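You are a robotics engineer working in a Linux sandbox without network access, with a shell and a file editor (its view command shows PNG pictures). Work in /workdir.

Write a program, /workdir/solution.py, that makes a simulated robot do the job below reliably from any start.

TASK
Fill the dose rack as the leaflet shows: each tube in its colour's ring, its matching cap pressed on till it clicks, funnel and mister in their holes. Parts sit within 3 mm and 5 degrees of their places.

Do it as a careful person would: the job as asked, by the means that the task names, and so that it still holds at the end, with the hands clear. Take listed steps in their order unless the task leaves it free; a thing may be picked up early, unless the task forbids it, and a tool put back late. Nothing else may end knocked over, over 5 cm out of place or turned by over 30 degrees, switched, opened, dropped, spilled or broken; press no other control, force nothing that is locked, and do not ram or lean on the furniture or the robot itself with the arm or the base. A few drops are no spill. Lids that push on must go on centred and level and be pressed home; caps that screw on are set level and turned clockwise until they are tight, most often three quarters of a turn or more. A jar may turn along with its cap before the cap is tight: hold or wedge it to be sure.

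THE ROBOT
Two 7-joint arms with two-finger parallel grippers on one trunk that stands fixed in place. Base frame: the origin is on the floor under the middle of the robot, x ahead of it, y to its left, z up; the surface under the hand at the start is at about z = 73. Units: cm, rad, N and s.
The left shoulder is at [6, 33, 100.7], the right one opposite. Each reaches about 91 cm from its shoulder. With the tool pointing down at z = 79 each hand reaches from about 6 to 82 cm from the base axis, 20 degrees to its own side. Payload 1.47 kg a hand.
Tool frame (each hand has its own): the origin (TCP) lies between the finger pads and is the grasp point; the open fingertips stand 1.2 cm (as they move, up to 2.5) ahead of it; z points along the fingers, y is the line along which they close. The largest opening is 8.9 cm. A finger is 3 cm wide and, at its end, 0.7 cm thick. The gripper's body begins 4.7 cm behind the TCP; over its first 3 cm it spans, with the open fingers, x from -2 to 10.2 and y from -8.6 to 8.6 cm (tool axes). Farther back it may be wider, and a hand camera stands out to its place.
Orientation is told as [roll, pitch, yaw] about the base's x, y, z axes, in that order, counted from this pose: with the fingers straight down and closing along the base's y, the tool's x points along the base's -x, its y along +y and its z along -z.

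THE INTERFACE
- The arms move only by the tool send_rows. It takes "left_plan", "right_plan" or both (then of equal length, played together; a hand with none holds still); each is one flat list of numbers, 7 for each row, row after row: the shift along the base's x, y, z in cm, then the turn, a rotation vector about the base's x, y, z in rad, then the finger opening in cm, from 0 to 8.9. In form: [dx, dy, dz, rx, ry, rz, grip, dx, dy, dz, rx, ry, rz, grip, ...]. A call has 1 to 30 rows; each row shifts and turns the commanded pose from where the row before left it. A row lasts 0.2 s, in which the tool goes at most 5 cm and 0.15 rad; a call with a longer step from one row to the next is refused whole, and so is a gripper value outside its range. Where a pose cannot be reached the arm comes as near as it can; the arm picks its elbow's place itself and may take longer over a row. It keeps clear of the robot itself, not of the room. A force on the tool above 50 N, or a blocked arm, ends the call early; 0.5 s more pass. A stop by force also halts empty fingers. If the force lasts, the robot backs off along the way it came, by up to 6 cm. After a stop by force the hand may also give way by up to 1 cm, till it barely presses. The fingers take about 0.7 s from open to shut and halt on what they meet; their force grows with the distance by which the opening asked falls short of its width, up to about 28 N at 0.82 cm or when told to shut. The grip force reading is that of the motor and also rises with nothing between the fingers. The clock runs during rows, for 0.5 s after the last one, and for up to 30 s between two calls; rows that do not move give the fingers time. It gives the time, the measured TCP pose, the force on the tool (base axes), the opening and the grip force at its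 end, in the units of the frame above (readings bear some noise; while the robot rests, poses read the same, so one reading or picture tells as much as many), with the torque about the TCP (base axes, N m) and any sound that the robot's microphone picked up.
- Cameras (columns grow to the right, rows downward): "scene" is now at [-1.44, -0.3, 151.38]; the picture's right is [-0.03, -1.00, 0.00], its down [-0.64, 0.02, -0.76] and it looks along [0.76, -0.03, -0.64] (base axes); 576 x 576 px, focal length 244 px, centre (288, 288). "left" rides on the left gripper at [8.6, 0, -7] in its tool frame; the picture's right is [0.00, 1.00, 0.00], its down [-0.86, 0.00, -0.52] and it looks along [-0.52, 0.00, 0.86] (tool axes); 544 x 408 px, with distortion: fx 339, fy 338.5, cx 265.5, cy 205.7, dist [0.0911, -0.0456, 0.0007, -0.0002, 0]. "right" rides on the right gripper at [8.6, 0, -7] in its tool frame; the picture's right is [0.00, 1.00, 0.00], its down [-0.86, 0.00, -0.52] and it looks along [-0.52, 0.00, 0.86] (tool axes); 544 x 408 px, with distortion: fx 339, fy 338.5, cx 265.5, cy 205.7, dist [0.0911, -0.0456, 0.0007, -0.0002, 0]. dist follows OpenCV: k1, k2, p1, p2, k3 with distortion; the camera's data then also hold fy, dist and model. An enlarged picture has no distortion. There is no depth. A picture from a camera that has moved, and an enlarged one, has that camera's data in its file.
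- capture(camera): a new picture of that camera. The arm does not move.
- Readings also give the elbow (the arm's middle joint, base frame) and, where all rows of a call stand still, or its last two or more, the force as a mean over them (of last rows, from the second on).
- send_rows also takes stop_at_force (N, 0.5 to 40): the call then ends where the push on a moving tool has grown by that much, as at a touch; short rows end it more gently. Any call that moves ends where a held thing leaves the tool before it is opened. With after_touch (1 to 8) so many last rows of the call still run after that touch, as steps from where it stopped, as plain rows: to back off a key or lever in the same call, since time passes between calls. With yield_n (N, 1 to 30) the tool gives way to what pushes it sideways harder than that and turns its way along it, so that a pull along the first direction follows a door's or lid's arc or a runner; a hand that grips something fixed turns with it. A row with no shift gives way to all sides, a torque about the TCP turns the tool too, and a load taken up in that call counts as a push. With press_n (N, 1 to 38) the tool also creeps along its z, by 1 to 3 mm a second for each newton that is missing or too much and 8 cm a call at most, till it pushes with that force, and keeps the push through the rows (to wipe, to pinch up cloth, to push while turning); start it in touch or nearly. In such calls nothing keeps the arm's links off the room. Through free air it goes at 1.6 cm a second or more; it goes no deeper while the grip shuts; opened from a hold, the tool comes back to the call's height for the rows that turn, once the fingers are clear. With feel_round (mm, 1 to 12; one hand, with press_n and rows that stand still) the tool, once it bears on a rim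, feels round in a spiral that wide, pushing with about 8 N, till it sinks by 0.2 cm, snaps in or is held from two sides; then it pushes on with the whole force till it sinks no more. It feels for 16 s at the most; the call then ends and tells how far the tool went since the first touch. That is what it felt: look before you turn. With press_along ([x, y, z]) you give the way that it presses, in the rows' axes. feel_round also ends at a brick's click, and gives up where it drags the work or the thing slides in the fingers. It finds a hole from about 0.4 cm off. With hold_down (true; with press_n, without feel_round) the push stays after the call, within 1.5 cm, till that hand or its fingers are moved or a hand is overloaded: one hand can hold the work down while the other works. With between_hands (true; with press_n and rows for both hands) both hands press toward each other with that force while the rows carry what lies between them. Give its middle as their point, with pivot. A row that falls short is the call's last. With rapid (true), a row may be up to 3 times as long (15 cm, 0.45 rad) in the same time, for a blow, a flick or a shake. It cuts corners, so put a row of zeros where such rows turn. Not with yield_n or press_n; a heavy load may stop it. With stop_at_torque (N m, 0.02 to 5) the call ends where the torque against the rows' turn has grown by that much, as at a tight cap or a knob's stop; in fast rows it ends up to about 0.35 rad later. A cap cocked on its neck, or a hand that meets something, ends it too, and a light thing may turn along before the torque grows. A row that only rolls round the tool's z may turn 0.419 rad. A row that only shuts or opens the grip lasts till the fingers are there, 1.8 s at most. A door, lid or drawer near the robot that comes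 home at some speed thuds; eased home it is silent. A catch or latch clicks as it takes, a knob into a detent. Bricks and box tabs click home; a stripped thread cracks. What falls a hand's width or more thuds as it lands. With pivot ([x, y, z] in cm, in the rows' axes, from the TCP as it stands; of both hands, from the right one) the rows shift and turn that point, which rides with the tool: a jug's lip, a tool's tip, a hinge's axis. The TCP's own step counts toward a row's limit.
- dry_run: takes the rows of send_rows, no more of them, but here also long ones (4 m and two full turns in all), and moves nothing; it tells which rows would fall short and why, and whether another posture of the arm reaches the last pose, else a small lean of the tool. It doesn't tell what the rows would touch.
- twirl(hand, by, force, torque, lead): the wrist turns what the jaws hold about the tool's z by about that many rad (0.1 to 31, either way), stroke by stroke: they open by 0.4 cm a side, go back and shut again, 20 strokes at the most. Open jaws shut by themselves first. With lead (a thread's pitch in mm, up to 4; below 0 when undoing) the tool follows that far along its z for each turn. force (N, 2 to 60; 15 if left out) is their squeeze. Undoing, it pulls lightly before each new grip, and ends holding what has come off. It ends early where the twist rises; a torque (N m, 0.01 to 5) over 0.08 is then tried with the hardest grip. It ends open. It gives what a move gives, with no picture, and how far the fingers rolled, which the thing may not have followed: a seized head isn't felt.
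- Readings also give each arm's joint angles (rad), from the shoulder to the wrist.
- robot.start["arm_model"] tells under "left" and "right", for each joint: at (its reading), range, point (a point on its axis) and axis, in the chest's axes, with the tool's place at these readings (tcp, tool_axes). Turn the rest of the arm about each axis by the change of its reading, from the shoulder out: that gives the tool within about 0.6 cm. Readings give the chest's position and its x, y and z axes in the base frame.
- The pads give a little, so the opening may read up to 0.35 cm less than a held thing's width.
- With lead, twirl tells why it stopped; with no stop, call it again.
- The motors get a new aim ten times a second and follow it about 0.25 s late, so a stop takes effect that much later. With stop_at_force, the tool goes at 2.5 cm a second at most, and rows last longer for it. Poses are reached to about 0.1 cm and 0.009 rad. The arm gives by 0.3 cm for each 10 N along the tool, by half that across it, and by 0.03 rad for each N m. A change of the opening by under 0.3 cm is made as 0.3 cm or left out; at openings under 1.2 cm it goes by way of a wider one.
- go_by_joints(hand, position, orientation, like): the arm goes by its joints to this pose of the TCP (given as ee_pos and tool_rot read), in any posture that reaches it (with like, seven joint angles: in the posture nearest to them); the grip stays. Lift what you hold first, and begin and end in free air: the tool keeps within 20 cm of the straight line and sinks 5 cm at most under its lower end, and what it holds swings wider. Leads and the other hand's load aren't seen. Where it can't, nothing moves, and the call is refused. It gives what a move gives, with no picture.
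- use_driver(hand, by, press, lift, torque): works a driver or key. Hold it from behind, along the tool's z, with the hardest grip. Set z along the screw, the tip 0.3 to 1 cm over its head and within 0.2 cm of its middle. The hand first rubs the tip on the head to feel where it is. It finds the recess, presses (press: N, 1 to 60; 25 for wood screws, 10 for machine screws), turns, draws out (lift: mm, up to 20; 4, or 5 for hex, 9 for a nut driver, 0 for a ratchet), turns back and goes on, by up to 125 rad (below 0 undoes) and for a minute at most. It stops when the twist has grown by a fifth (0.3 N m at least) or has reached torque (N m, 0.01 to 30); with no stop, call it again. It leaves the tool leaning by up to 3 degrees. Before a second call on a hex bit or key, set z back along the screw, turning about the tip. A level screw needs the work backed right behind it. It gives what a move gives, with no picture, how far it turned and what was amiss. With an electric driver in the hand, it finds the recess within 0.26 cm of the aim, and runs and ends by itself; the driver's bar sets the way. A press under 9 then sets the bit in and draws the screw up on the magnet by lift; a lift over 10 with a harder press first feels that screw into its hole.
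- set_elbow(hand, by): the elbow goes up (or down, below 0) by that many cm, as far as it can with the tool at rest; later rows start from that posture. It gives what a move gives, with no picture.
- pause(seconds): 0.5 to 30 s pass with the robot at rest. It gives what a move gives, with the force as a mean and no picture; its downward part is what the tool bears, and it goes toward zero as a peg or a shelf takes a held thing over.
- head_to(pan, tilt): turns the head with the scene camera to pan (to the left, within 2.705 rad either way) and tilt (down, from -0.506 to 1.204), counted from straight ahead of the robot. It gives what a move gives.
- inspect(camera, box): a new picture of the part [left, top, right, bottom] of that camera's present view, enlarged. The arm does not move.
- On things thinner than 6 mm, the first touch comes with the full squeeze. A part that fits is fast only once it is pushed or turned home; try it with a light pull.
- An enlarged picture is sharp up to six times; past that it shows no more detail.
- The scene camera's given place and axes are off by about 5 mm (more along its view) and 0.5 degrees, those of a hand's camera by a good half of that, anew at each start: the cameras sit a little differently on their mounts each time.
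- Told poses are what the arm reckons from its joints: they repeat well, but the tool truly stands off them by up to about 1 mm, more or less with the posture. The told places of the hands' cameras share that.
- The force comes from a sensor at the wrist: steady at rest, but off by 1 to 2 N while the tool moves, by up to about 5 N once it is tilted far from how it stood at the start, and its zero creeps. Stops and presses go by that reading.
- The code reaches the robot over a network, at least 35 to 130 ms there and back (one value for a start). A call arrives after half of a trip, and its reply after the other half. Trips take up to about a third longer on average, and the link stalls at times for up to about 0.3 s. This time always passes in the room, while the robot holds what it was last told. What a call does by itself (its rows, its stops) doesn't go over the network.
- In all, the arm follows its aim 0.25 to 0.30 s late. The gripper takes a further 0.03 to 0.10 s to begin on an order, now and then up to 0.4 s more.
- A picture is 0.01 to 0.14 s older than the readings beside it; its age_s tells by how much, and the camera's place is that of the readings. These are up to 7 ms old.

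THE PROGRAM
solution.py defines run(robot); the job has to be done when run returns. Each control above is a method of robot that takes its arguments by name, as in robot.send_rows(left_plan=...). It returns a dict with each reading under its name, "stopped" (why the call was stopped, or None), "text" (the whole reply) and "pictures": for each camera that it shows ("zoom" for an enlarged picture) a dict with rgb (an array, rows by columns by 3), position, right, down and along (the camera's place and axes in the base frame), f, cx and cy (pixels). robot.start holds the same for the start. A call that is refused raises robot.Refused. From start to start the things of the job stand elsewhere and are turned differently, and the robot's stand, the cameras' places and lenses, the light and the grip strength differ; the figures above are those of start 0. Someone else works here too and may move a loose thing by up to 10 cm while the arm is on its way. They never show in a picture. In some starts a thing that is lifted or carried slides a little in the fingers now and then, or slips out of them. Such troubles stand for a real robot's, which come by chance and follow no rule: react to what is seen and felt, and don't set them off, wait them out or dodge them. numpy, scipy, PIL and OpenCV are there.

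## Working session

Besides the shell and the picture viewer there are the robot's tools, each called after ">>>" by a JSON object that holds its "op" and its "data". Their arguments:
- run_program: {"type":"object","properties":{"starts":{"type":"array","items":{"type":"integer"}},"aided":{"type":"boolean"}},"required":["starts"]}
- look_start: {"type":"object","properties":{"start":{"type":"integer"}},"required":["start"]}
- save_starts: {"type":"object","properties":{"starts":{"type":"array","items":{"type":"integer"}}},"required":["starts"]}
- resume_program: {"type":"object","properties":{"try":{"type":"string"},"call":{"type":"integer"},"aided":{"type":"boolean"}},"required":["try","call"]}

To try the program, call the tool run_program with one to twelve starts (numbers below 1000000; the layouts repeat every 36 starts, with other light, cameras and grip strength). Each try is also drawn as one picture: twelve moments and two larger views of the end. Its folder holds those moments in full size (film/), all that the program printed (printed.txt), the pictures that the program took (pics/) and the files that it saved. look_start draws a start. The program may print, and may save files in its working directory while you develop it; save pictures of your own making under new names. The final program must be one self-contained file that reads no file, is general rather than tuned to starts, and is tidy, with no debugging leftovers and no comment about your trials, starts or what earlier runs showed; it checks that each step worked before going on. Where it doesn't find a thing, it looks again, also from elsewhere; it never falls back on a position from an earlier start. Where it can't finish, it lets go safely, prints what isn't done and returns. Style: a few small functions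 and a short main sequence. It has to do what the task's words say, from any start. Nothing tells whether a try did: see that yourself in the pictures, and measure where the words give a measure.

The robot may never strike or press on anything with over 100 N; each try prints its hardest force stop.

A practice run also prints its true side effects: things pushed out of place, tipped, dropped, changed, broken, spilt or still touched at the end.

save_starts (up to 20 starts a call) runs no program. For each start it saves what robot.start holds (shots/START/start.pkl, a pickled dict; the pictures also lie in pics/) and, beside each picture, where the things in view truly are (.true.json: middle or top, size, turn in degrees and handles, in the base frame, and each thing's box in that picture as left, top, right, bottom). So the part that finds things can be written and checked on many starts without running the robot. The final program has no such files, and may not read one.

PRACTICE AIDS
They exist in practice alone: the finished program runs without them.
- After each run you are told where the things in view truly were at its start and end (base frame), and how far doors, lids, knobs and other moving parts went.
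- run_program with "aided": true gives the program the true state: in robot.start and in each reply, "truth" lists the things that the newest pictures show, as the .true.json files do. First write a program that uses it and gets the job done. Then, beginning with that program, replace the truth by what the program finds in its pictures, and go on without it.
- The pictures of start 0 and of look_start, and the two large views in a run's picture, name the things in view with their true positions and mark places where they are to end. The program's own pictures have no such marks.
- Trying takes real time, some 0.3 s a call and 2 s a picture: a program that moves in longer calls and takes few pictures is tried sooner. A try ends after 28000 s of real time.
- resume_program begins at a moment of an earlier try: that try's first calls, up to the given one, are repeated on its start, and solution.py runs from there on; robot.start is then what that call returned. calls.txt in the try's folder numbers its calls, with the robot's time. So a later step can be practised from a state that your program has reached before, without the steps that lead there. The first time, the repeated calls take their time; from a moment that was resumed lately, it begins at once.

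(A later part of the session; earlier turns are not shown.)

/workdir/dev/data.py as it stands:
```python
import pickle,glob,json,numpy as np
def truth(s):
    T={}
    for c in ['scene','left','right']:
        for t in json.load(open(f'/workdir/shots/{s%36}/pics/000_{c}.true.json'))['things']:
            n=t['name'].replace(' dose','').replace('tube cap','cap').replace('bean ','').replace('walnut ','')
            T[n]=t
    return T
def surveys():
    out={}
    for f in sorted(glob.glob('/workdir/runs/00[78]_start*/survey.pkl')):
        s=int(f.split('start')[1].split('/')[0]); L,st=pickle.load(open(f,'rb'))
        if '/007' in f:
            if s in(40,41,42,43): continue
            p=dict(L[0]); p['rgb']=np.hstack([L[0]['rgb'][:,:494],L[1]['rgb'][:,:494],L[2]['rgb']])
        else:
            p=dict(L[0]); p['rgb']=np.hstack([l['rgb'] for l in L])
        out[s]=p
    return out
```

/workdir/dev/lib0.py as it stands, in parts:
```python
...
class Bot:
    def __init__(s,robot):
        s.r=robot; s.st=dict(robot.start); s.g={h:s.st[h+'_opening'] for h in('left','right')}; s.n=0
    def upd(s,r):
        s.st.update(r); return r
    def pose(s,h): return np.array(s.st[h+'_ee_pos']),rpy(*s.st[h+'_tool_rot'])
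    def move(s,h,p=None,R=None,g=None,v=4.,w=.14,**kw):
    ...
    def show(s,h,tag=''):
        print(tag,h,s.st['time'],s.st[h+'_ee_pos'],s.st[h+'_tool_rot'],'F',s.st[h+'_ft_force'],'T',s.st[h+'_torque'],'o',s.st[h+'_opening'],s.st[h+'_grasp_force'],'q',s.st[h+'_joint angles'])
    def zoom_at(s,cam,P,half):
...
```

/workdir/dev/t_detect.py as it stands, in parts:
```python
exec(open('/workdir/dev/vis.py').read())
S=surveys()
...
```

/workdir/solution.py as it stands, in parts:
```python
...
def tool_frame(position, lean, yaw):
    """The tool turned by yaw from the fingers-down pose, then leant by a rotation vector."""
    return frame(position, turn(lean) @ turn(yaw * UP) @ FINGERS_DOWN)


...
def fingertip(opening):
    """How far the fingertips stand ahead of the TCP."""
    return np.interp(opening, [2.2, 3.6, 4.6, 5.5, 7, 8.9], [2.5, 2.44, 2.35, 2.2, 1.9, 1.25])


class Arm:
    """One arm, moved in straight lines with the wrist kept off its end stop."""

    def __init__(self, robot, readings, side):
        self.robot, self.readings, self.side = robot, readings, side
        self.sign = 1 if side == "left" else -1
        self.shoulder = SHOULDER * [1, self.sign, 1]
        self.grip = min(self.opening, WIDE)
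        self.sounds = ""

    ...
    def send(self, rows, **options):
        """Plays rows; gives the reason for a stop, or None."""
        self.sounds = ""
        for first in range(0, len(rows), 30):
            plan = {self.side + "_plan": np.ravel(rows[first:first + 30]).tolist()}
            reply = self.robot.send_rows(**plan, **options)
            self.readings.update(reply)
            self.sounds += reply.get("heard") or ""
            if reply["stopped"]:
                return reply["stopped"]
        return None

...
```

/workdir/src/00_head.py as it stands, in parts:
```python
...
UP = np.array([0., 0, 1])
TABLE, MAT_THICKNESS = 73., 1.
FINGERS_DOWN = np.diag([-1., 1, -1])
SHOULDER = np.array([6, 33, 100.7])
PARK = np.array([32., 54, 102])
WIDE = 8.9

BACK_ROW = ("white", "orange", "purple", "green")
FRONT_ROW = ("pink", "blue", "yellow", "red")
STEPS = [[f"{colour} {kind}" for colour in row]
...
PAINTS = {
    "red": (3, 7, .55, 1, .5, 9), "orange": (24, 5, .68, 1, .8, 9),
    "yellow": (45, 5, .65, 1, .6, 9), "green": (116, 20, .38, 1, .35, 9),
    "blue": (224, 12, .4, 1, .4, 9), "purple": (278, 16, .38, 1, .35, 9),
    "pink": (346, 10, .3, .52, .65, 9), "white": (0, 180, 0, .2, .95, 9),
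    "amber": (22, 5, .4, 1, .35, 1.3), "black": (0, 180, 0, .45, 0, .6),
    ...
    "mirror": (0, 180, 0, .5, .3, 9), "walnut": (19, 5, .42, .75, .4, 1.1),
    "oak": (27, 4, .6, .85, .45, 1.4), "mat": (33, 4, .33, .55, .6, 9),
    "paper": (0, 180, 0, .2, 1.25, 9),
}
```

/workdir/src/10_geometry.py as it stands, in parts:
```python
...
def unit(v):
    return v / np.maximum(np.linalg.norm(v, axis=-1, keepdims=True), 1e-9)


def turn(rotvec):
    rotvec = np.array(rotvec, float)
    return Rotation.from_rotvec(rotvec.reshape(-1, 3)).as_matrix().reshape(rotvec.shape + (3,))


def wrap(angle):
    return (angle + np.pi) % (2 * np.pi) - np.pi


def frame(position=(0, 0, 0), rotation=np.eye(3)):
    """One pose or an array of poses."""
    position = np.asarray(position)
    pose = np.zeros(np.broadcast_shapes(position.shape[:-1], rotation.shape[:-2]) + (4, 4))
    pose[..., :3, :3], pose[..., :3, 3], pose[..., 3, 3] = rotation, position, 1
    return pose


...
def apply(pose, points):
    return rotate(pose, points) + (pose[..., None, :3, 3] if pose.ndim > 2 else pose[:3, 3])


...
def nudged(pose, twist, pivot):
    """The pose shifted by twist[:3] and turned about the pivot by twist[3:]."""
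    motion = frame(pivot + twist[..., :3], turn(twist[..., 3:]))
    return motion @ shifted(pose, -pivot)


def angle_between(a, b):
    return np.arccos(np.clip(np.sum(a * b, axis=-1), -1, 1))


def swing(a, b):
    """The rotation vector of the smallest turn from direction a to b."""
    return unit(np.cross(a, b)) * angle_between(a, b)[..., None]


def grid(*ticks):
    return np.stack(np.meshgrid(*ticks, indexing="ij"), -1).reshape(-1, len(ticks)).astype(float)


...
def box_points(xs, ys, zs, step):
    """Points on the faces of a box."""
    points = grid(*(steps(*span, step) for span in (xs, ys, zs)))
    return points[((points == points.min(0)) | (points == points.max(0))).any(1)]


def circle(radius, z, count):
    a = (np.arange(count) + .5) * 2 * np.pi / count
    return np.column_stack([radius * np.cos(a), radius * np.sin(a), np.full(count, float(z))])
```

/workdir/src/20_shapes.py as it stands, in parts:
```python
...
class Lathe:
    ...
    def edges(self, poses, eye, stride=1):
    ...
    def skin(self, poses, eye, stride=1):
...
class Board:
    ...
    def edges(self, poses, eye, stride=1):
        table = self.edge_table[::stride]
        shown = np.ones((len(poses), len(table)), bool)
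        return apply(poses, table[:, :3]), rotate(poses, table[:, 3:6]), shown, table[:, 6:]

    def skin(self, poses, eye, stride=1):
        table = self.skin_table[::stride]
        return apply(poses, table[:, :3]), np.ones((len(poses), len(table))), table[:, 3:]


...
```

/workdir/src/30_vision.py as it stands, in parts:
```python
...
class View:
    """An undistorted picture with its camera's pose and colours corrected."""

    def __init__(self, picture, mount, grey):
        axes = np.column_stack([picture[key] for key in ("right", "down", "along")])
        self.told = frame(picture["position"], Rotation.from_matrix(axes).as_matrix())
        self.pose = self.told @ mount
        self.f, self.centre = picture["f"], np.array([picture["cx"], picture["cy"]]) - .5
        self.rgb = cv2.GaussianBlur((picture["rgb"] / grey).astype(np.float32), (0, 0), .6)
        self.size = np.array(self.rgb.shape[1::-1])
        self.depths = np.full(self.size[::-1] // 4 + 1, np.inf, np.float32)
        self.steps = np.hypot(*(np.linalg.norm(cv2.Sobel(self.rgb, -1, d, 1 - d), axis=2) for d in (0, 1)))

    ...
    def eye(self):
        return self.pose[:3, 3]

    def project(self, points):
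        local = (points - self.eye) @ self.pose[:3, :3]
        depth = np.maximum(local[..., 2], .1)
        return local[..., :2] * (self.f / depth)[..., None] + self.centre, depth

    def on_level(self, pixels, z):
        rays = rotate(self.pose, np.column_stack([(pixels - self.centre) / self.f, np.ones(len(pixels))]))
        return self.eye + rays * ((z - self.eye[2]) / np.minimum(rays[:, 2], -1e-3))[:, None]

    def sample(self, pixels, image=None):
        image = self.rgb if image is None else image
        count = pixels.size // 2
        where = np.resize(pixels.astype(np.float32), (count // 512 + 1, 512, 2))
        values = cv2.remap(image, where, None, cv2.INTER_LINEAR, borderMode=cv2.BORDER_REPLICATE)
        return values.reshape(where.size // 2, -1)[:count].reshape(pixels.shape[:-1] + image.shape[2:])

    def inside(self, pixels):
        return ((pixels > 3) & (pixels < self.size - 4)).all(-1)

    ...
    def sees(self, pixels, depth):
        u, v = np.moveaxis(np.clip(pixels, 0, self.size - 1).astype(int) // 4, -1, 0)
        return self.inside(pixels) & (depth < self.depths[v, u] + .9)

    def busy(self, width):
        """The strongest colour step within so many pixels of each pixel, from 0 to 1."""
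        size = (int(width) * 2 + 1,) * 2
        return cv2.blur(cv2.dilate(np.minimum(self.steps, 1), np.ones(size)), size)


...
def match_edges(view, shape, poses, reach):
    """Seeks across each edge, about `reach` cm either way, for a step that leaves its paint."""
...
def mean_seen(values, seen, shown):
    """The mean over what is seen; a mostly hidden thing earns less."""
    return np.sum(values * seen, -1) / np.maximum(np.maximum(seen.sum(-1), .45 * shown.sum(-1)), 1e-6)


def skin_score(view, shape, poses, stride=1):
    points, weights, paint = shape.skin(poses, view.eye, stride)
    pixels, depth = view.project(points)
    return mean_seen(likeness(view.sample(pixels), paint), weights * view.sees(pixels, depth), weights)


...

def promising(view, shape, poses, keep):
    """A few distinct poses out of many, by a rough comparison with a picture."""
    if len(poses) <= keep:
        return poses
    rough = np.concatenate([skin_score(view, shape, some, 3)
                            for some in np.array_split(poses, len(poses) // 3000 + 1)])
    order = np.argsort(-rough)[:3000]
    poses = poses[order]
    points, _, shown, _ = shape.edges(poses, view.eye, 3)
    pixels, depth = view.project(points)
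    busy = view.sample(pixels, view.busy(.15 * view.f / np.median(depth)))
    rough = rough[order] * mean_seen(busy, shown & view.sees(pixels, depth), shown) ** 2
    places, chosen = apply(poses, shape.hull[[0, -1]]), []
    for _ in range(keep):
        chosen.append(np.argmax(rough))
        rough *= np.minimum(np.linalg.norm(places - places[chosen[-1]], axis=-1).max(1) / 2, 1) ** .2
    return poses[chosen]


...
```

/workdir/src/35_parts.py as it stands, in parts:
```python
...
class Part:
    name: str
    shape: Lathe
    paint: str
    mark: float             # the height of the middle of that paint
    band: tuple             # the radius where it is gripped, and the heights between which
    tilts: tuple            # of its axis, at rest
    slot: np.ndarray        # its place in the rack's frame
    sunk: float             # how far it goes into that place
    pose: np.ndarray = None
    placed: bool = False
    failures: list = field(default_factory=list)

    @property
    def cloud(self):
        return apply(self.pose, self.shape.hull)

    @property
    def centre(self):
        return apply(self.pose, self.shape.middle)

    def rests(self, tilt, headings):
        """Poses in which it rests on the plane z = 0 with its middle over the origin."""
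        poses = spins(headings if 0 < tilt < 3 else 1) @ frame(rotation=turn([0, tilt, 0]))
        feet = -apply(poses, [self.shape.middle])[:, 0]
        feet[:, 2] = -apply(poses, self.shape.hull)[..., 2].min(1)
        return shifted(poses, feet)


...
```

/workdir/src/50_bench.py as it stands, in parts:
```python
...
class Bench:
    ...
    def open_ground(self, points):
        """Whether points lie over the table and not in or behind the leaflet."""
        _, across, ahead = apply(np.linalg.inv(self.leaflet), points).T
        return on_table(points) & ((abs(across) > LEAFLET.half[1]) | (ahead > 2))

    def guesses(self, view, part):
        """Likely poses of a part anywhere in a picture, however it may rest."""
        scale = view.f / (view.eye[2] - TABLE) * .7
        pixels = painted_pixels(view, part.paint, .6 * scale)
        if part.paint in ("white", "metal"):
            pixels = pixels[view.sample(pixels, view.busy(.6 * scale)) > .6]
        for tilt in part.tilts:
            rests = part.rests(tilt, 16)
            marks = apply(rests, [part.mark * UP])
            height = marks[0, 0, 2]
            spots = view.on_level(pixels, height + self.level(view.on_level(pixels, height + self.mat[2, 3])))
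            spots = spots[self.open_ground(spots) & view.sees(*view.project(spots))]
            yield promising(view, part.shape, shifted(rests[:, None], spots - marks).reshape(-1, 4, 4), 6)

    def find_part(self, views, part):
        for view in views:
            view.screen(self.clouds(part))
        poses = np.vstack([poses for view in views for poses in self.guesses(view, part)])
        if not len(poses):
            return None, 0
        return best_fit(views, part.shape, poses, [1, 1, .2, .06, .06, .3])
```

View /workdir/mine/m.png

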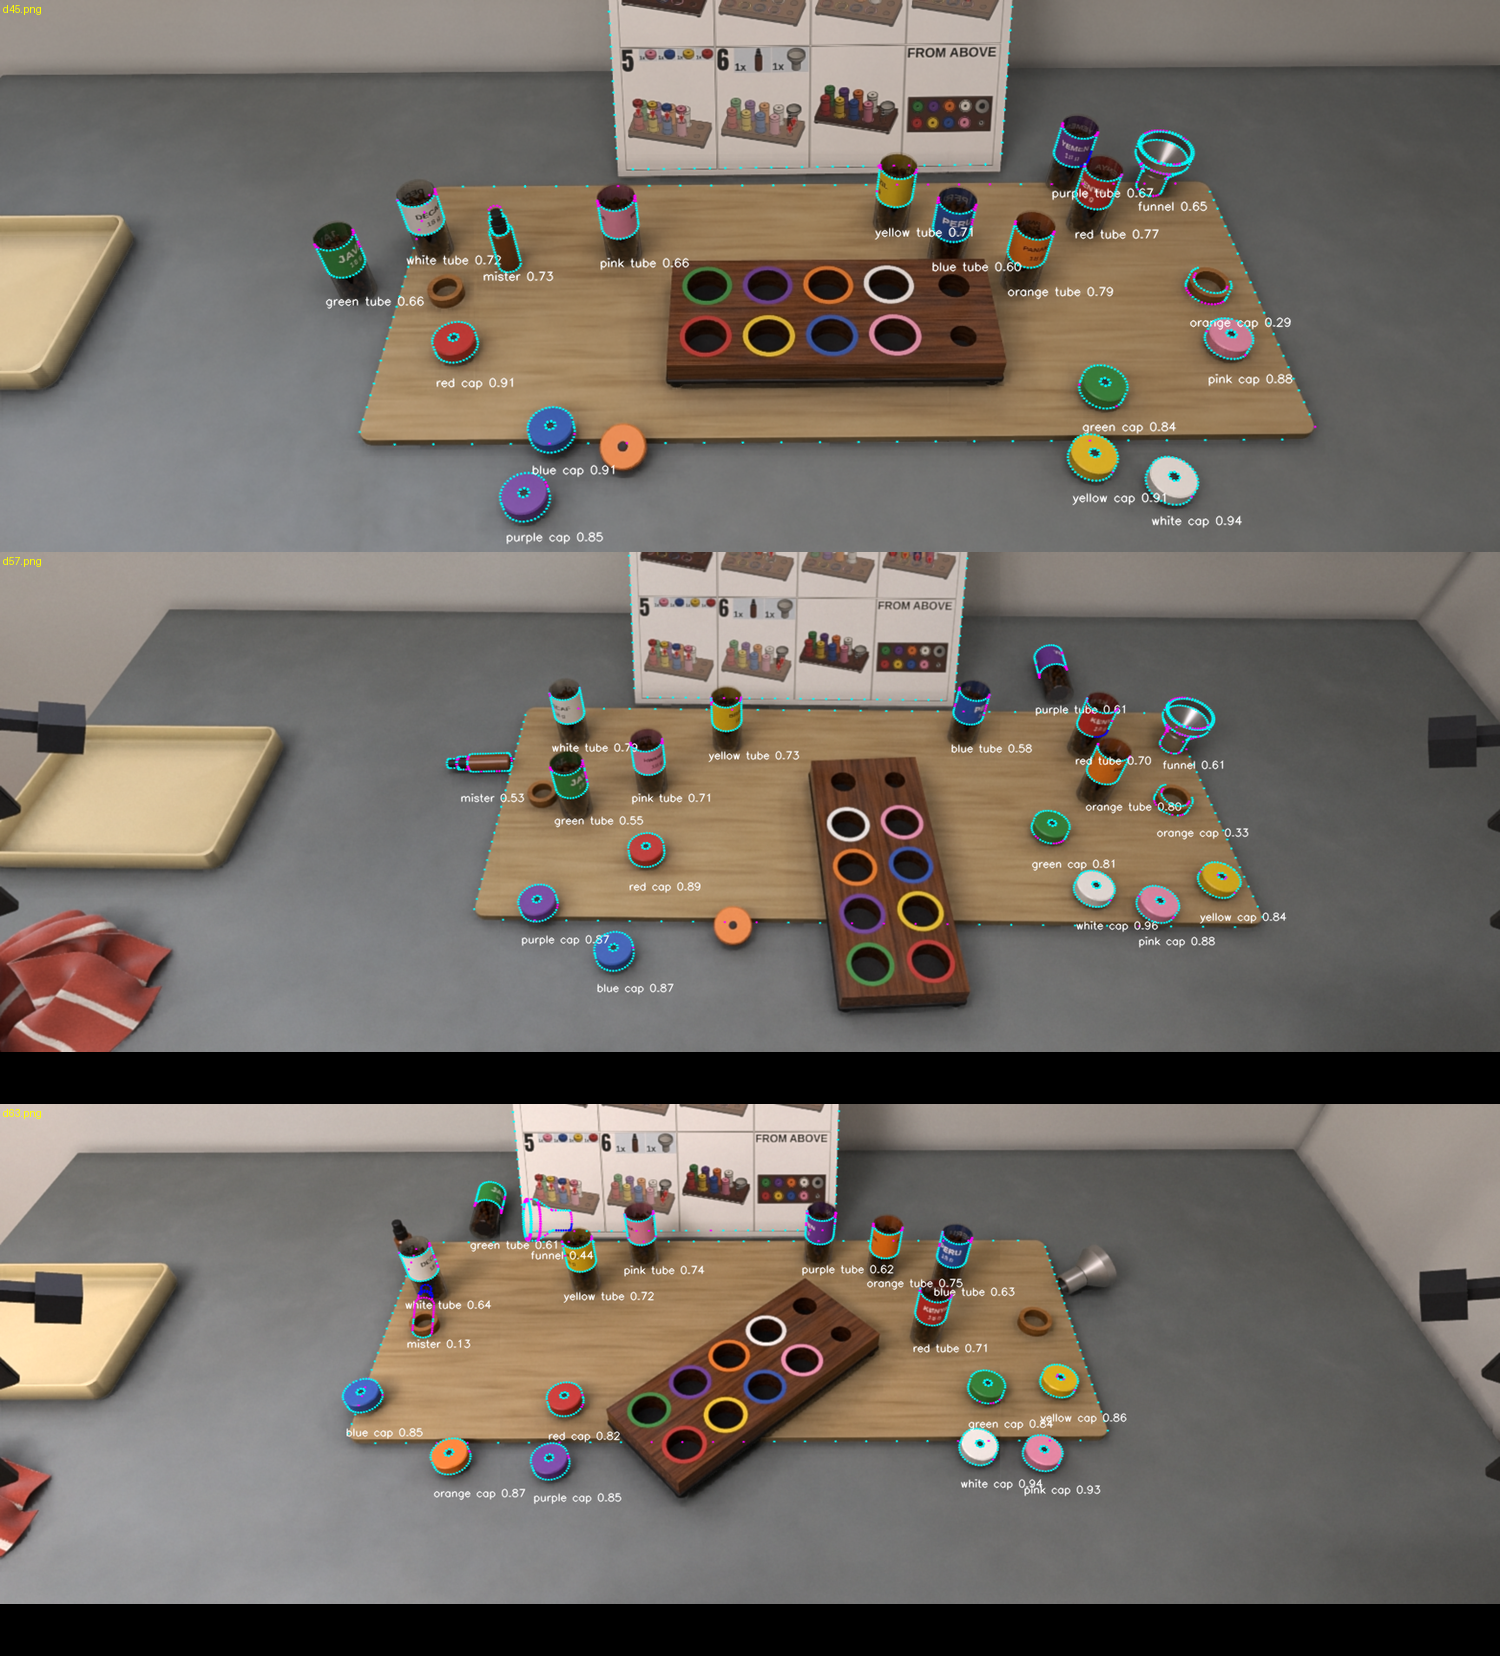

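```bash
cd /workdir; python - <<'E'
s=open('src/00_head.py').read()
s=s.replace('"red": (3, 7, .55, 1, .5, 9), "orange": (24, 5, .68, 1, .8, 9)','"red": (3, 7, .5, 1, .5, 9), "orange": (23, 4, .56, 1, .85, 9)').replace('"yellow": (45, 5, .65,','"yellow": (46, 5, .56,').replace('(116, 20, .38,','(116, 20, .33,').replace('(224, 12, .4,','(224, 12, .35,').replace('(278, 16, .38','(278, 16, .33').replace('(346, 10, .3,','(346, 10, .26,')
s=s.replace('''    "oak": (27, 4, .6, .85, .45, 1.4), "mat": (33, 4, .33, .55, .6, 9),
    "paper": (0, 180, 0, .2, 1.25, 9),''','''    "mat": (33, 4, .33, .55, .6, 9), "paper": (0, 180, 0, .2, 1.25, 9),''')
open('src/00_head.py','w').write(s)
s=open('src/30_vision.py').read()
s=s.replace('''        return cv2.blur(cv2.dilate(np.minimum(self.steps, 1), np.ones(size)), size)
''','''        return cv2.blur(cv2.dilate(self.steps / (self.steps + .4), np.ones(size)), size)

    def stands_out(self, pixels, scale):
        """Whether pixels lie on or by something unlike its surroundings; scale is pixels per cm."""
        small = cv2.convertScaleAbs(cv2.resize(self.rgb, None, fx=.25, fy=.25, interpolation=cv2.INTER_AREA), alpha=100)
        odd = cv2.absdiff(small, cv2.medianBlur(small, int(1.5 * scale) * 2 + 1)).max(2)
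        return self.sample(pixels / 4, cv2.dilate(odd, np.ones((int(.3 * scale) * 2 + 1,) * 2))) > 22
''')
a=s.index('    rough = np.concatenate([skin_score'); b=s.index('    places, chosen')
s=s[:a]+'''    skin = np.concatenate([skin_score(view, shape, some, 3) for some in chunks(poses)])
    order = np.argsort(-skin)[:max(min(np.sum(skin > .7 * skin.max()), 20000), 500)]
    poses = poses[order]
    busy = view.busy(.15 * view.f / np.median(view.project(poses[:, :3, 3])[1]))
    rough = skin[order] * np.concatenate([outline_score(view, shape, some, busy) for some in chunks(poses)]) ** 2
'''+s[b:]
s=s.replace('''def promising(''','''def outline_score(view, shape, poses, busy):
    points, _, shown, _ = shape.edges(poses, view.eye, 5)
    pixels, depth = view.project(points)
    return mean_seen(view.sample(pixels, busy), shown & view.sees(pixels, depth), shown)


def chunks(poses):
    return np.array_split(poses, len(poses) // 1000 + 1)


def promising(''')
open('src/30_vision.py','w').write(s)
s=open('src/50_bench.py').read()
s=s.replace('''            pixels = pixels[view.sample(pixels, view.busy(.6 * scale)) > .6]
''','''            pixels = pixels[view.stands_out(pixels, scale)]
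        if part.paint == "metal":
            pixels = pixels[self.open_ground(view.on_level(pixels, TABLE)) & view.sees(pixels, 999)]
''').replace("[1, 1, .2, .06, .06, .3])","part.unrest)")
open('src/50_bench.py','w').write(s)
s=open('src/35_parts.py').read()
s=s.replace('''    def rests(''','''    @property
    def unrest(self):
        """How far its true pose may be from a resting one: caps often lean on the mat's edge."""
        return [1, 1, .3, .3, .3, .3] if self.name.endswith("cap") else [1, 1, .2, .06, .06, .3]

    def rests(''')
open('src/35_parts.py','w').write(s)
E
python dev/t_detect.py
```

```text
4.2s 36 leaf [27.4  7.  11.9] 
    mister sc 0.69 err 4.3 tilt 84/0
3.7s 37 leaf [27.   7.4 12. ] 
4.3s 38 leaf [26.6  5.6 12.1] 
    mister sc 0.71 err 4.4 tilt 83/0
4.6s 39 leaf [28.   4.4 11.8] 
4.7s 44 leaf [28.  -7.5 12.1] 
    white tube sc 0.75 err 1.4 tilt 95/90
    pink cap sc 0.92 err 1.5 tilt 1/0
    funnel sc 0.65 err 2.0 tilt 1/0
4.5s 45 leaf [28.   1.2 12.1] 
4.6s 46 leaf [27.6  0.8 11.8] 
    funnel sc 0.71 err 1.7 tilt 1/0
4.1s 47 leaf [27.2  7.1 12. ] 
4.4s 41 leaf [27.4  7.2 12. ] 
4.7s 43 leaf [27.3  7.4 11.9] 
4.5s 48 leaf [28.2  7.1 11.8] 
    mister sc 0.69 err 4.3 tilt 86/0
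4.9s 49 leaf [27.4  7.1 12.1] 
4.1s 52 leaf [26.3  7.1 11.9] 
    funnel sc 0.60 err 1.8 tilt 2/0
4.7s 53 leaf [27.8  7.2 12. ] 
    purple tube sc 0.33 err 0.3 tilt 2/0
    mister sc 0.77 err 1.7 tilt 3/0
5.5s 54 leaf [27.7  8.8 12. ] 
    purple tube sc 0.67 err 1.8 tilt 2/0
    blue cap sc 0.84 err 1.2 tilt 28/25
    mister sc 0.67 err 4.0 tilt 88/0
4.4s 55 leaf [28.2  0.9 11.9] 
3.9s 56 leaf [27.   7.4 12. ] 
5.2s 57 leaf [27.4  6.6 12. ] 
4.2s 63 leaf [27.4  7.3 12. ] 
    mister sc 0.13 err 9.9 tilt 91/0
3.7s 64 leaf [26.8 10.8 12.1] 
```

```bash
cd /workdir
cat > src/40_arms.py <<'E'
# ---------------------------------------------------------------- arms

def tool_frame(position, lean, yaw):
    """The tool turned by yaw from the fingers-down pose, then leant by a rotation vector."""
    return frame(position, turn(lean) @ turn(np.multiply.outer(yaw, UP)) @ FINGERS_DOWN)


def lean_and_yaw(pose):
    lean = swing(-UP, pose[:3, 2])
    y = turn(-lean) @ pose[:3, 1]
    return lean, np.arctan2(-y[0], y[1])


def fingertip(opening):
    """How far the fingertips stand ahead of the TCP."""
    return np.interp(opening, [2.2, 3.6, 4.6, 5.5, 7, 8.9], [2.5, 2.44, 2.35, 2.2, 1.9, 1.25])


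def finger_points(opening, tip, step):
    inner = opening / 2
    finger = np.vstack([box_points((-1.55, 1.55), (inner, inner + .7), (tip - 4.2, tip), step),
                        box_points((-.85, .85), (inner + .7, inner + 1.4), (tip - 4.2, tip - .85), step),
                        box_points((-2, 2), (inner, inner + 1.8), (tip - 6, tip - 4.2), step),
                        box_points((-1, 1), (inner + 1.8, inner + 3.4), (tip - 7.5, tip - 5.6), step),
                        box_points((-1, 1), (inner + 3.4, inner + 5), (tip - 9, tip - 7.2), step)])
    return np.vstack([finger, finger * [1, -1, 1]])


def gripper_points(opening, tip):
    return np.vstack([finger_points(opening, tip, 1.7),
                      box_points((-2.2, 2.2), (-5.2, 5.2), (-4.7, -4.7), 2.3),
                      box_points((-3.9, 3.9), (-5.2, 5.2), (-16, -7.7), 2.9),
                      box_points((7.6, 11.3), (-1.4, 1.4), (-10.5, -6.8), 1.9),
                      [[5.5, 0, -10.5]], circle(4.6, -20, 10), circle(4.6, -25, 10)])


class Arm:
    """One arm, moved in straight lines with the wrist kept off its end stop."""

    def __init__(self, robot, readings, side):
        self.robot, self.readings, self.side = robot, readings, side
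        self.sign = 1 if side == "left" else -1
        self.shoulder = SHOULDER * [1, self.sign, 1]
        self.grip = min(self.opening, WIDE)
        self.sounds = ""

    @property
    def pose(self):
        angles = self.readings[self.side + "_tool_rot"]
        rotation = Rotation.from_euler("xyz", angles).as_matrix() @ FINGERS_DOWN
        return frame(self.readings[self.side + "_ee_pos"], rotation)

    @property
    def opening(self):
        return self.readings[self.side + "_opening"]

    @property
    def force(self):
        return np.array(self.readings[self.side + "_ft_force"])

    def posture(self, poses):
        """With the elbow up: the wrist's place, the forearm's way, the wrist's bend and its roll."""
        x, y, z, tcp = np.moveaxis(poses[..., :3, :], -1, 0)
        hub = tcp - 24.7 * z
        forearm = (hub - self.shoulder) * [1, 1, 0]
        for _ in range(3):
            outward = unit(np.cross(np.cross(z, forearm), z))
            wrist = hub - 7.6 * outward
            away = wrist - self.shoulder
            span = np.linalg.norm(away, axis=-1, keepdims=True)
            dip = np.arccos(np.clip((span ** 2 + 35.1 ** 2 - 29.8 ** 2) / (70.2 * span), -1, 1)) + .22
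            forearm = unit(away) * np.cos(dip) + unit(np.cross(away, np.cross(away, UP))) * np.sin(dip)
        roll = np.arctan2(np.sum(outward * y, -1), np.sum(outward * x, -1))
        return wrist, forearm, angle_between(forearm, z) * np.sign(np.sum(outward * unit(away), -1)), roll

    def strain(self, poses):
        """How awkward poses are for this arm; infinite where they are out of its range."""
        wrist, _, bend, roll = self.posture(poses)
        span = np.linalg.norm(wrist - self.shoulder, axis=-1)
        lean = angle_between(poses[..., :3, 2], -UP)
        shares = np.array([(span - 59) / 5.5, (42 - span) / 12, (.7 - bend) / .45, (bend - 1.7) / .7,
                           (abs(roll) - 1.9) / .8, lean / MOST_LEAN, (30 - wrist[..., 0]) / 14])
        return np.where(shares.max(0) > 1, np.inf, np.sum(np.maximum(shares, 0) ** 2, 0))

    def bearing(self, pose):
        away = pose[:3, 3] - self.shoulder
        return np.arctan2(away[1], away[0])

    def wound_yaw(self, pose, roll):
        """The yaw of a pose, counted on from the middle of the wrist's range."""
        rough = self.bearing(pose) + np.pi + roll
        return rough + wrap(lean_and_yaw(pose)[1] - rough)

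    def path(self, goals, speed=4.5, start=None):
        """A pose for each row on the way through the goals, each leg eased in and out."""
        joint = self.sign * self.readings[self.side + "_joint angles"][6]
        corners = [(self.pose, joint)] if start is None else [(start, self.posture(start)[3])]
        for goal in goals:
            last, roll = corners[-1]
            same_way = np.allclose(goal[:3, :3], last[:3, :3], atol=.15)
            corners.append((goal, roll if same_way else self.posture(goal)[3]))
        corners = np.array([[*pose[:3, 3], *lean_and_yaw(pose)[0], self.wound_yaw(pose, roll)]
                            for pose, roll in corners])
        rows = [corners[:1]]
        for a, b in zip(corners, corners[1:]):
            angle = np.linalg.norm((b - a)[3:6]) * 1.15 + abs(b[6] - a[6])
            count = int(max(np.linalg.norm((b - a)[:3]) / speed, angle / .145)) + 1
            strides = np.r_[.5, np.ones(count - 1), .5, 0] if count > 1 else np.ones(1)
            rows.append(a + np.outer(np.cumsum(strides) / strides.sum(), b - a))
        rows = np.vstack(rows)
        return tool_frame(rows[:, :3], rows[:, 3:6], rows[:, 6])

    def rows(self, path):
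        turns = Rotation.from_matrix(path[1:, :3, :3] @ np.swapaxes(path[:-1, :3, :3], 1, 2)).as_rotvec()
        return np.column_stack([np.diff(path[:, :3, 3], axis=0), turns, np.full(len(turns), self.grip)])

    def can_follow(self, goals):
        path = self.path(goals)
        rows = self.rows(path[np.linspace(0, len(path) - 1, min(len(path), 31)).round().astype(int)])
        try:
            reply = self.robot.dry_run(**{self.side + "_plan": rows.ravel().tolist()})
        except self.robot.Refused:
            return False
        return "fall short" not in reply["text"]

    def send(self, rows, **options):
        """Plays rows; gives the reason for a stop, or None."""
        self.sounds = ""
        for first in range(0, len(rows), 30):
            plan = {self.side + "_plan": np.ravel(rows[first:first + 30]).tolist()}
            reply = self.robot.send_rows(**plan, **options)
            self.readings.update(reply)
            self.sounds += " ".join(line for line in reply["text"].splitlines() if line.startswith("heard"))
            if reply["stopped"]:
                return reply["stopped"]
        return None

    def move(self, *goals, speed=4.5, **options):
        rows = self.rows(self.path(goals, speed))
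        return self.send(rows if rows[-1, :6].any() or len(rows) == 1 else rows[:-1], **options)

    def set_grip(self, opening):
        self.grip = opening
        self.send([[0, 0, 0, 0, 0, 0, opening]])

    def park_pose(self):
        place = frame(PARK * [1, self.sign, 1])
        roll = np.clip(self.sign * self.readings[self.side + "_joint angles"][6], -1.5, 1.5)
        return tool_frame(place[:3, 3], np.zeros(3), self.bearing(place) + np.pi + roll)


E
sed -i 's/^WIDE = 8.9/WIDE, MOST_LEAN = 8.9, .98\nHAND_CAMERA = np.array([8.6, 0, -7])\nHAND_SIGHT = np.array([-.518, 0, .855])/' src/00_head.py
cat > src/45_cameras.py <<'E'
# ---------------------------------------------------------------- cameras

class Cameras:
    """Takes pictures, and learns how each camera truly sits and how it sees colours."""

    def __init__(self, robot):
        self.robot = robot
        self.mounts = {name: np.eye(4) for name in ("scene", "left", "right")}
        self.greys = {}

    def zoom(self, name, box):
        return self.robot.inspect(camera=name, box=[int(v) for v in box])["pictures"]["zoom"]

    def picture(self, name):
        first = self.robot.start["pictures"][name]
        height, width = first["rgb"].shape[:2]
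        if name != "scene":
            return self.zoom(name, [0, 0, width, height])
        side = min(int(.6 * first["f"]), width // 3)
        left, top = (width - 3 * side) // 2, (height - side) // 2
        tiles = [self.zoom(name, [left + i * side, top, left + (i + 1) * side, top + side]) for i in range(3)]
        return {**tiles[0], "rgb": np.hstack([tile["rgb"] for tile in tiles])}

    def look(self, name, reference=None):
        """A new view. A camera's first one sets its colours: by the table, or by another view."""
        picture = self.picture(name)
        if name not in self.greys:
            raw = View(name, picture, np.eye(4), 1.)
            pixels = grid(*(np.arange(10, size * .6 if reference else size, 10) for size in raw.size))
            spots = raw.on_level(pixels, TABLE)
            if reference:
                theirs = reference.project(spots)[0]
                ratios = (raw.sample(pixels) / (reference.sample(theirs) + 1e-3))[reference.inside(theirs)]
            else:
                ratios = raw.sample(pixels)[(spots[:, 0] < 43) & (abs(spots[:, 1]) < 35)]
            self.greys[name] = np.median(ratios, 0)
        return View(name, picture, self.mounts[name], self.greys[name])

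    def calibrate(self, views, racks):
        """Sets the mounts so that all views agree on the rack; gives its pose and the worst misfit."""
        names = list(self.mounts)
        marks = []
        for view, rack in zip(views, racks):
            found = match_edges(view, RACK, rack[None], .1)
            good = (found.quality[0] > .6) & (RACK.edge_table[:, 6] != PAINTS["walnut"][0])
            normals = found.normals[0, good]
            pixels = view.project(found.points[0, good])[0] + normals * found.offsets[0, good, None]
            marks.append((RACK.edge_table[good, :3], normals, pixels))

        def misses(x):
            twists = x.reshape(4, 6) * [MOUNT_SPREAD[name] for name in names + ["rack"]]
            for name, twist in zip(names, twists):
                self.mounts[name] = frame(twist[:3], turn(twist[3:]))
            rack = nudged(racks[-1], twists[3], racks[-1][:3, 3])
            result = []
            for view, (points, normals, pixels) in zip(views, marks):
                view.pose = view.told @ self.mounts[view.camera]
                result.append(np.sum((view.project(apply(rack, points))[0] - pixels) * normals, 1))
            return rack, result

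        solution = least_squares(lambda x: np.concatenate([*misses(x)[1], 2 * x]), np.zeros(24), loss="soft_l1")
        rack, result = misses(solution.x)
        return rack, max(np.median(abs(r)) if len(r) > 30 else np.inf for r in result)


E
python - <<'E'
s=open('/workdir/src/30_vision.py').read()
s=s.replace('''    def __init__(self, picture, mount, grey):
        axes''','''    def __init__(self, camera, picture, mount, grey):
        self.camera = camera
        axes''')
open('/workdir/src/30_vision.py','w').write(s)
s=open('/workdir/src/00_head.py').read()
s=s.replace('''
BACK_ROW =''','''MOUNT_SPREAD = {"scene": [.5, .5, 1, .009, .009, .009], "left": [.3, .3, .3, .005, .005, .005],
                "right": [.3, .3, .3, .005, .005, .005], "rack": [9, 9, 9, 1, 1, 1]}

BACK_ROW =''')
open('/workdir/src/00_head.py','w').write(s)
import re
for f in ('dev/vis.py','dev/t_detect.py'):
    s=open('/workdir/'+f).read().replace('View(p,','View("scene",p,'); open('/workdir/'+f,'w').write(s)
E
cat > /tmp/b.py <<'E'
exec(open('/workdir/dev/vis.py').read())
import pickle,re
# check the posture model against readings
for f in sorted(glob.glob('/workdir/runs/008_start*/survey.pkl'))[:4]:
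    L,st=pickle.load(open(f,'rb'))
    for side in('left','right'):
        a=Arm(None,st,side); w,fo,b,r=a.posture(a.pose); print(side,round(float(b),2),round(float(r),2),st[side+'_joint angles'],a.strain(a.pose))
for s in range(4):
    st=pickle.load(open(f'/workdir/shots/{s}/start.pkl','rb'))
    for side in('left','right'):
        a=Arm(None,st,side); w,fo,b,r=a.posture(a.pose); print(side,round(float(b),2),round(float(r),2),st[side+'_joint angles'])
print(len(gripper_points(5,2.4)))
E
python /tmp/b.py; grep -h -i -A3 "dry" runs/005_start0/printed.txt | head -20; head -c 1500 runs/005_start0/printed.txt; head -5 runs/005_start0/calls.txt | cut -c1-300
```

```text
left 1.28 1.76 [1.859, 0.567, -2.662, 2.344, 0.262, 1.319, 1.504] 0.2857274788524017
right 1.28 -1.74 [-0.789, -0.492, 0.089, 2.349, 0.045, 1.283, 1.698] 0.2687597449492386
left 1.29 1.76 [-1.047, -0.515, 0.3, 2.346, 0.152, 1.299, 1.611] 0.2672881337130736
right 1.29 1.76 [-0.209, -0.538, -0.38, 2.347, -0.195, 1.304, -1.567] 0.2742426886760662
left 1.28 -1.74 [0.412, -0.792, -0.801, 2.316, -0.539, 1.461, -1.21] 0.2767509771143739
right 1.28 1.76 [-0.023, -0.586, -0.522, 2.346, -0.291, 1.325, -1.477] 0.29426704610801835
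left 1.28 -1.74 [-0.066, -0.574, -0.49, 2.346, -0.269, 1.321, -1.482] 0.2842539491754418
right 1.29 1.76 [0.312, -0.726, -0.752, 2.321, -0.473, 1.419, -1.297] 0.26823985901392633
left 1.48 -2.63 [1.072, -0.52, -0.41, 2.119, -0.201, 1.508, -2.419]
right 1.37 2.77 [1.435, -0.503, -0.836, 2.059, -0.368, 1.443, -2.426]
left 1.38 -2.9 [1.417, -0.812, -0.798, 2.197, -0.548, 1.576, -2.34]
right 1.43 -2.52 [-0.813, -0.267, 0.162, 1.976, 0.042, 1.429, 2.478]
left 1.36 -2.72 [0.695, -0.248, -0.239, 2.019, -0.061, 1.363, -2.667]
right 1.36 2.82 [1.37, -0.606, -0.796, 2.14, -0.424, 1.464, -2.421]
left 1.36 -2.81 [0.658, -0.377, -0.272, 2.143, -0.101, 1.363, -2.716]
right 1.24 2.78 [1.412, -0.515, -0.864, 2.189, -0.4, 1.323, -2.423]
345
 right 3.9 [42.04, -8.0, 112.04] [-0.003, 0.612, -0.002] F [0.6, -1.1, 0.9] T [0.12, 0.01, -0.08] o 8.88 0.1 q [1.054, 0.572, -1.037, 1.061, 0.639, 2.342, -2.885]
 right 9.8 [42.02, -7.98, 112.0] [-0.619, 0.002, -1.576] F [0.5, -0.1, 0.4] T [0.0, 0.02, -0.01] o 4.64 0.0 q [1.141, 0.747, -1.4, 1.028, 0.845, 2.471, -1.456]
 right 12.7 [42.0, -7.97, 111.96] [-0.026, -0.619, -3.098] F [0.4, -0.4, 0.3] T [0.05, 0.02, -0.03] o 4.64 0.0 q [1.134, 0.915, -1.677, 0.988, 1.035, 2.608, -0.044]
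stopped stopped in row 17 (right hand): the force on the tool changed by as much as was asked; the commanded pose now lies on the row's line, as far along as the tool got
8.9 right 25.3 [36.08, -14.98, 74.23] [0.002, 0.004, -0.005] F [-0.1, -0.3, 2.4] T [-0.11, -0.02, -0.01] o 8.88 0.2 q [1.421, 0.218, -0.796, 2.66, 0.459, 0.363, -2.932]
2.3093411922454834
 right 26.4 [36.08, -14.98, 74.23] [0.003, 0.004, -0.005] F [0.1, 0.0, 2.2] T [-0.14, -0.02, 0.0] o 8.88 0.0 q [1.419, 0.216, -0.796, 2.662, 0.461, 0.363, -2.934]
stopped stopped in row 13 (right hand): the force on the tool changed by as much as was asked; the commanded pose now lies on the row's line, as far along as the tool got
7 right 32.0 [35.98, -14.94, 74.89] [0.002, 0.002, 0.004] F [0.2, -0.2, 1.0] T [-0.05, -0.02, 0.01] o 6.99 0.2 q [1.45, 0.185, -0.836, 2.669, 0.389, 0.375, -2.887]
1.8415892124176025
 right 33.1 [35.97, -14.93, 74.89] [0.002, 0.004, 0.004] F [0.4, -0.1, 1.3] T [-0.07, -0.03, 0.02] o 6.99 1.1 q [1.45, 0.185, -0.836, 2.1 2.2 s send_rows
2 3.9 s send_rows
3 4.0 s inspect
4 5.2 s send_rows
5 5.3 s inspect
```

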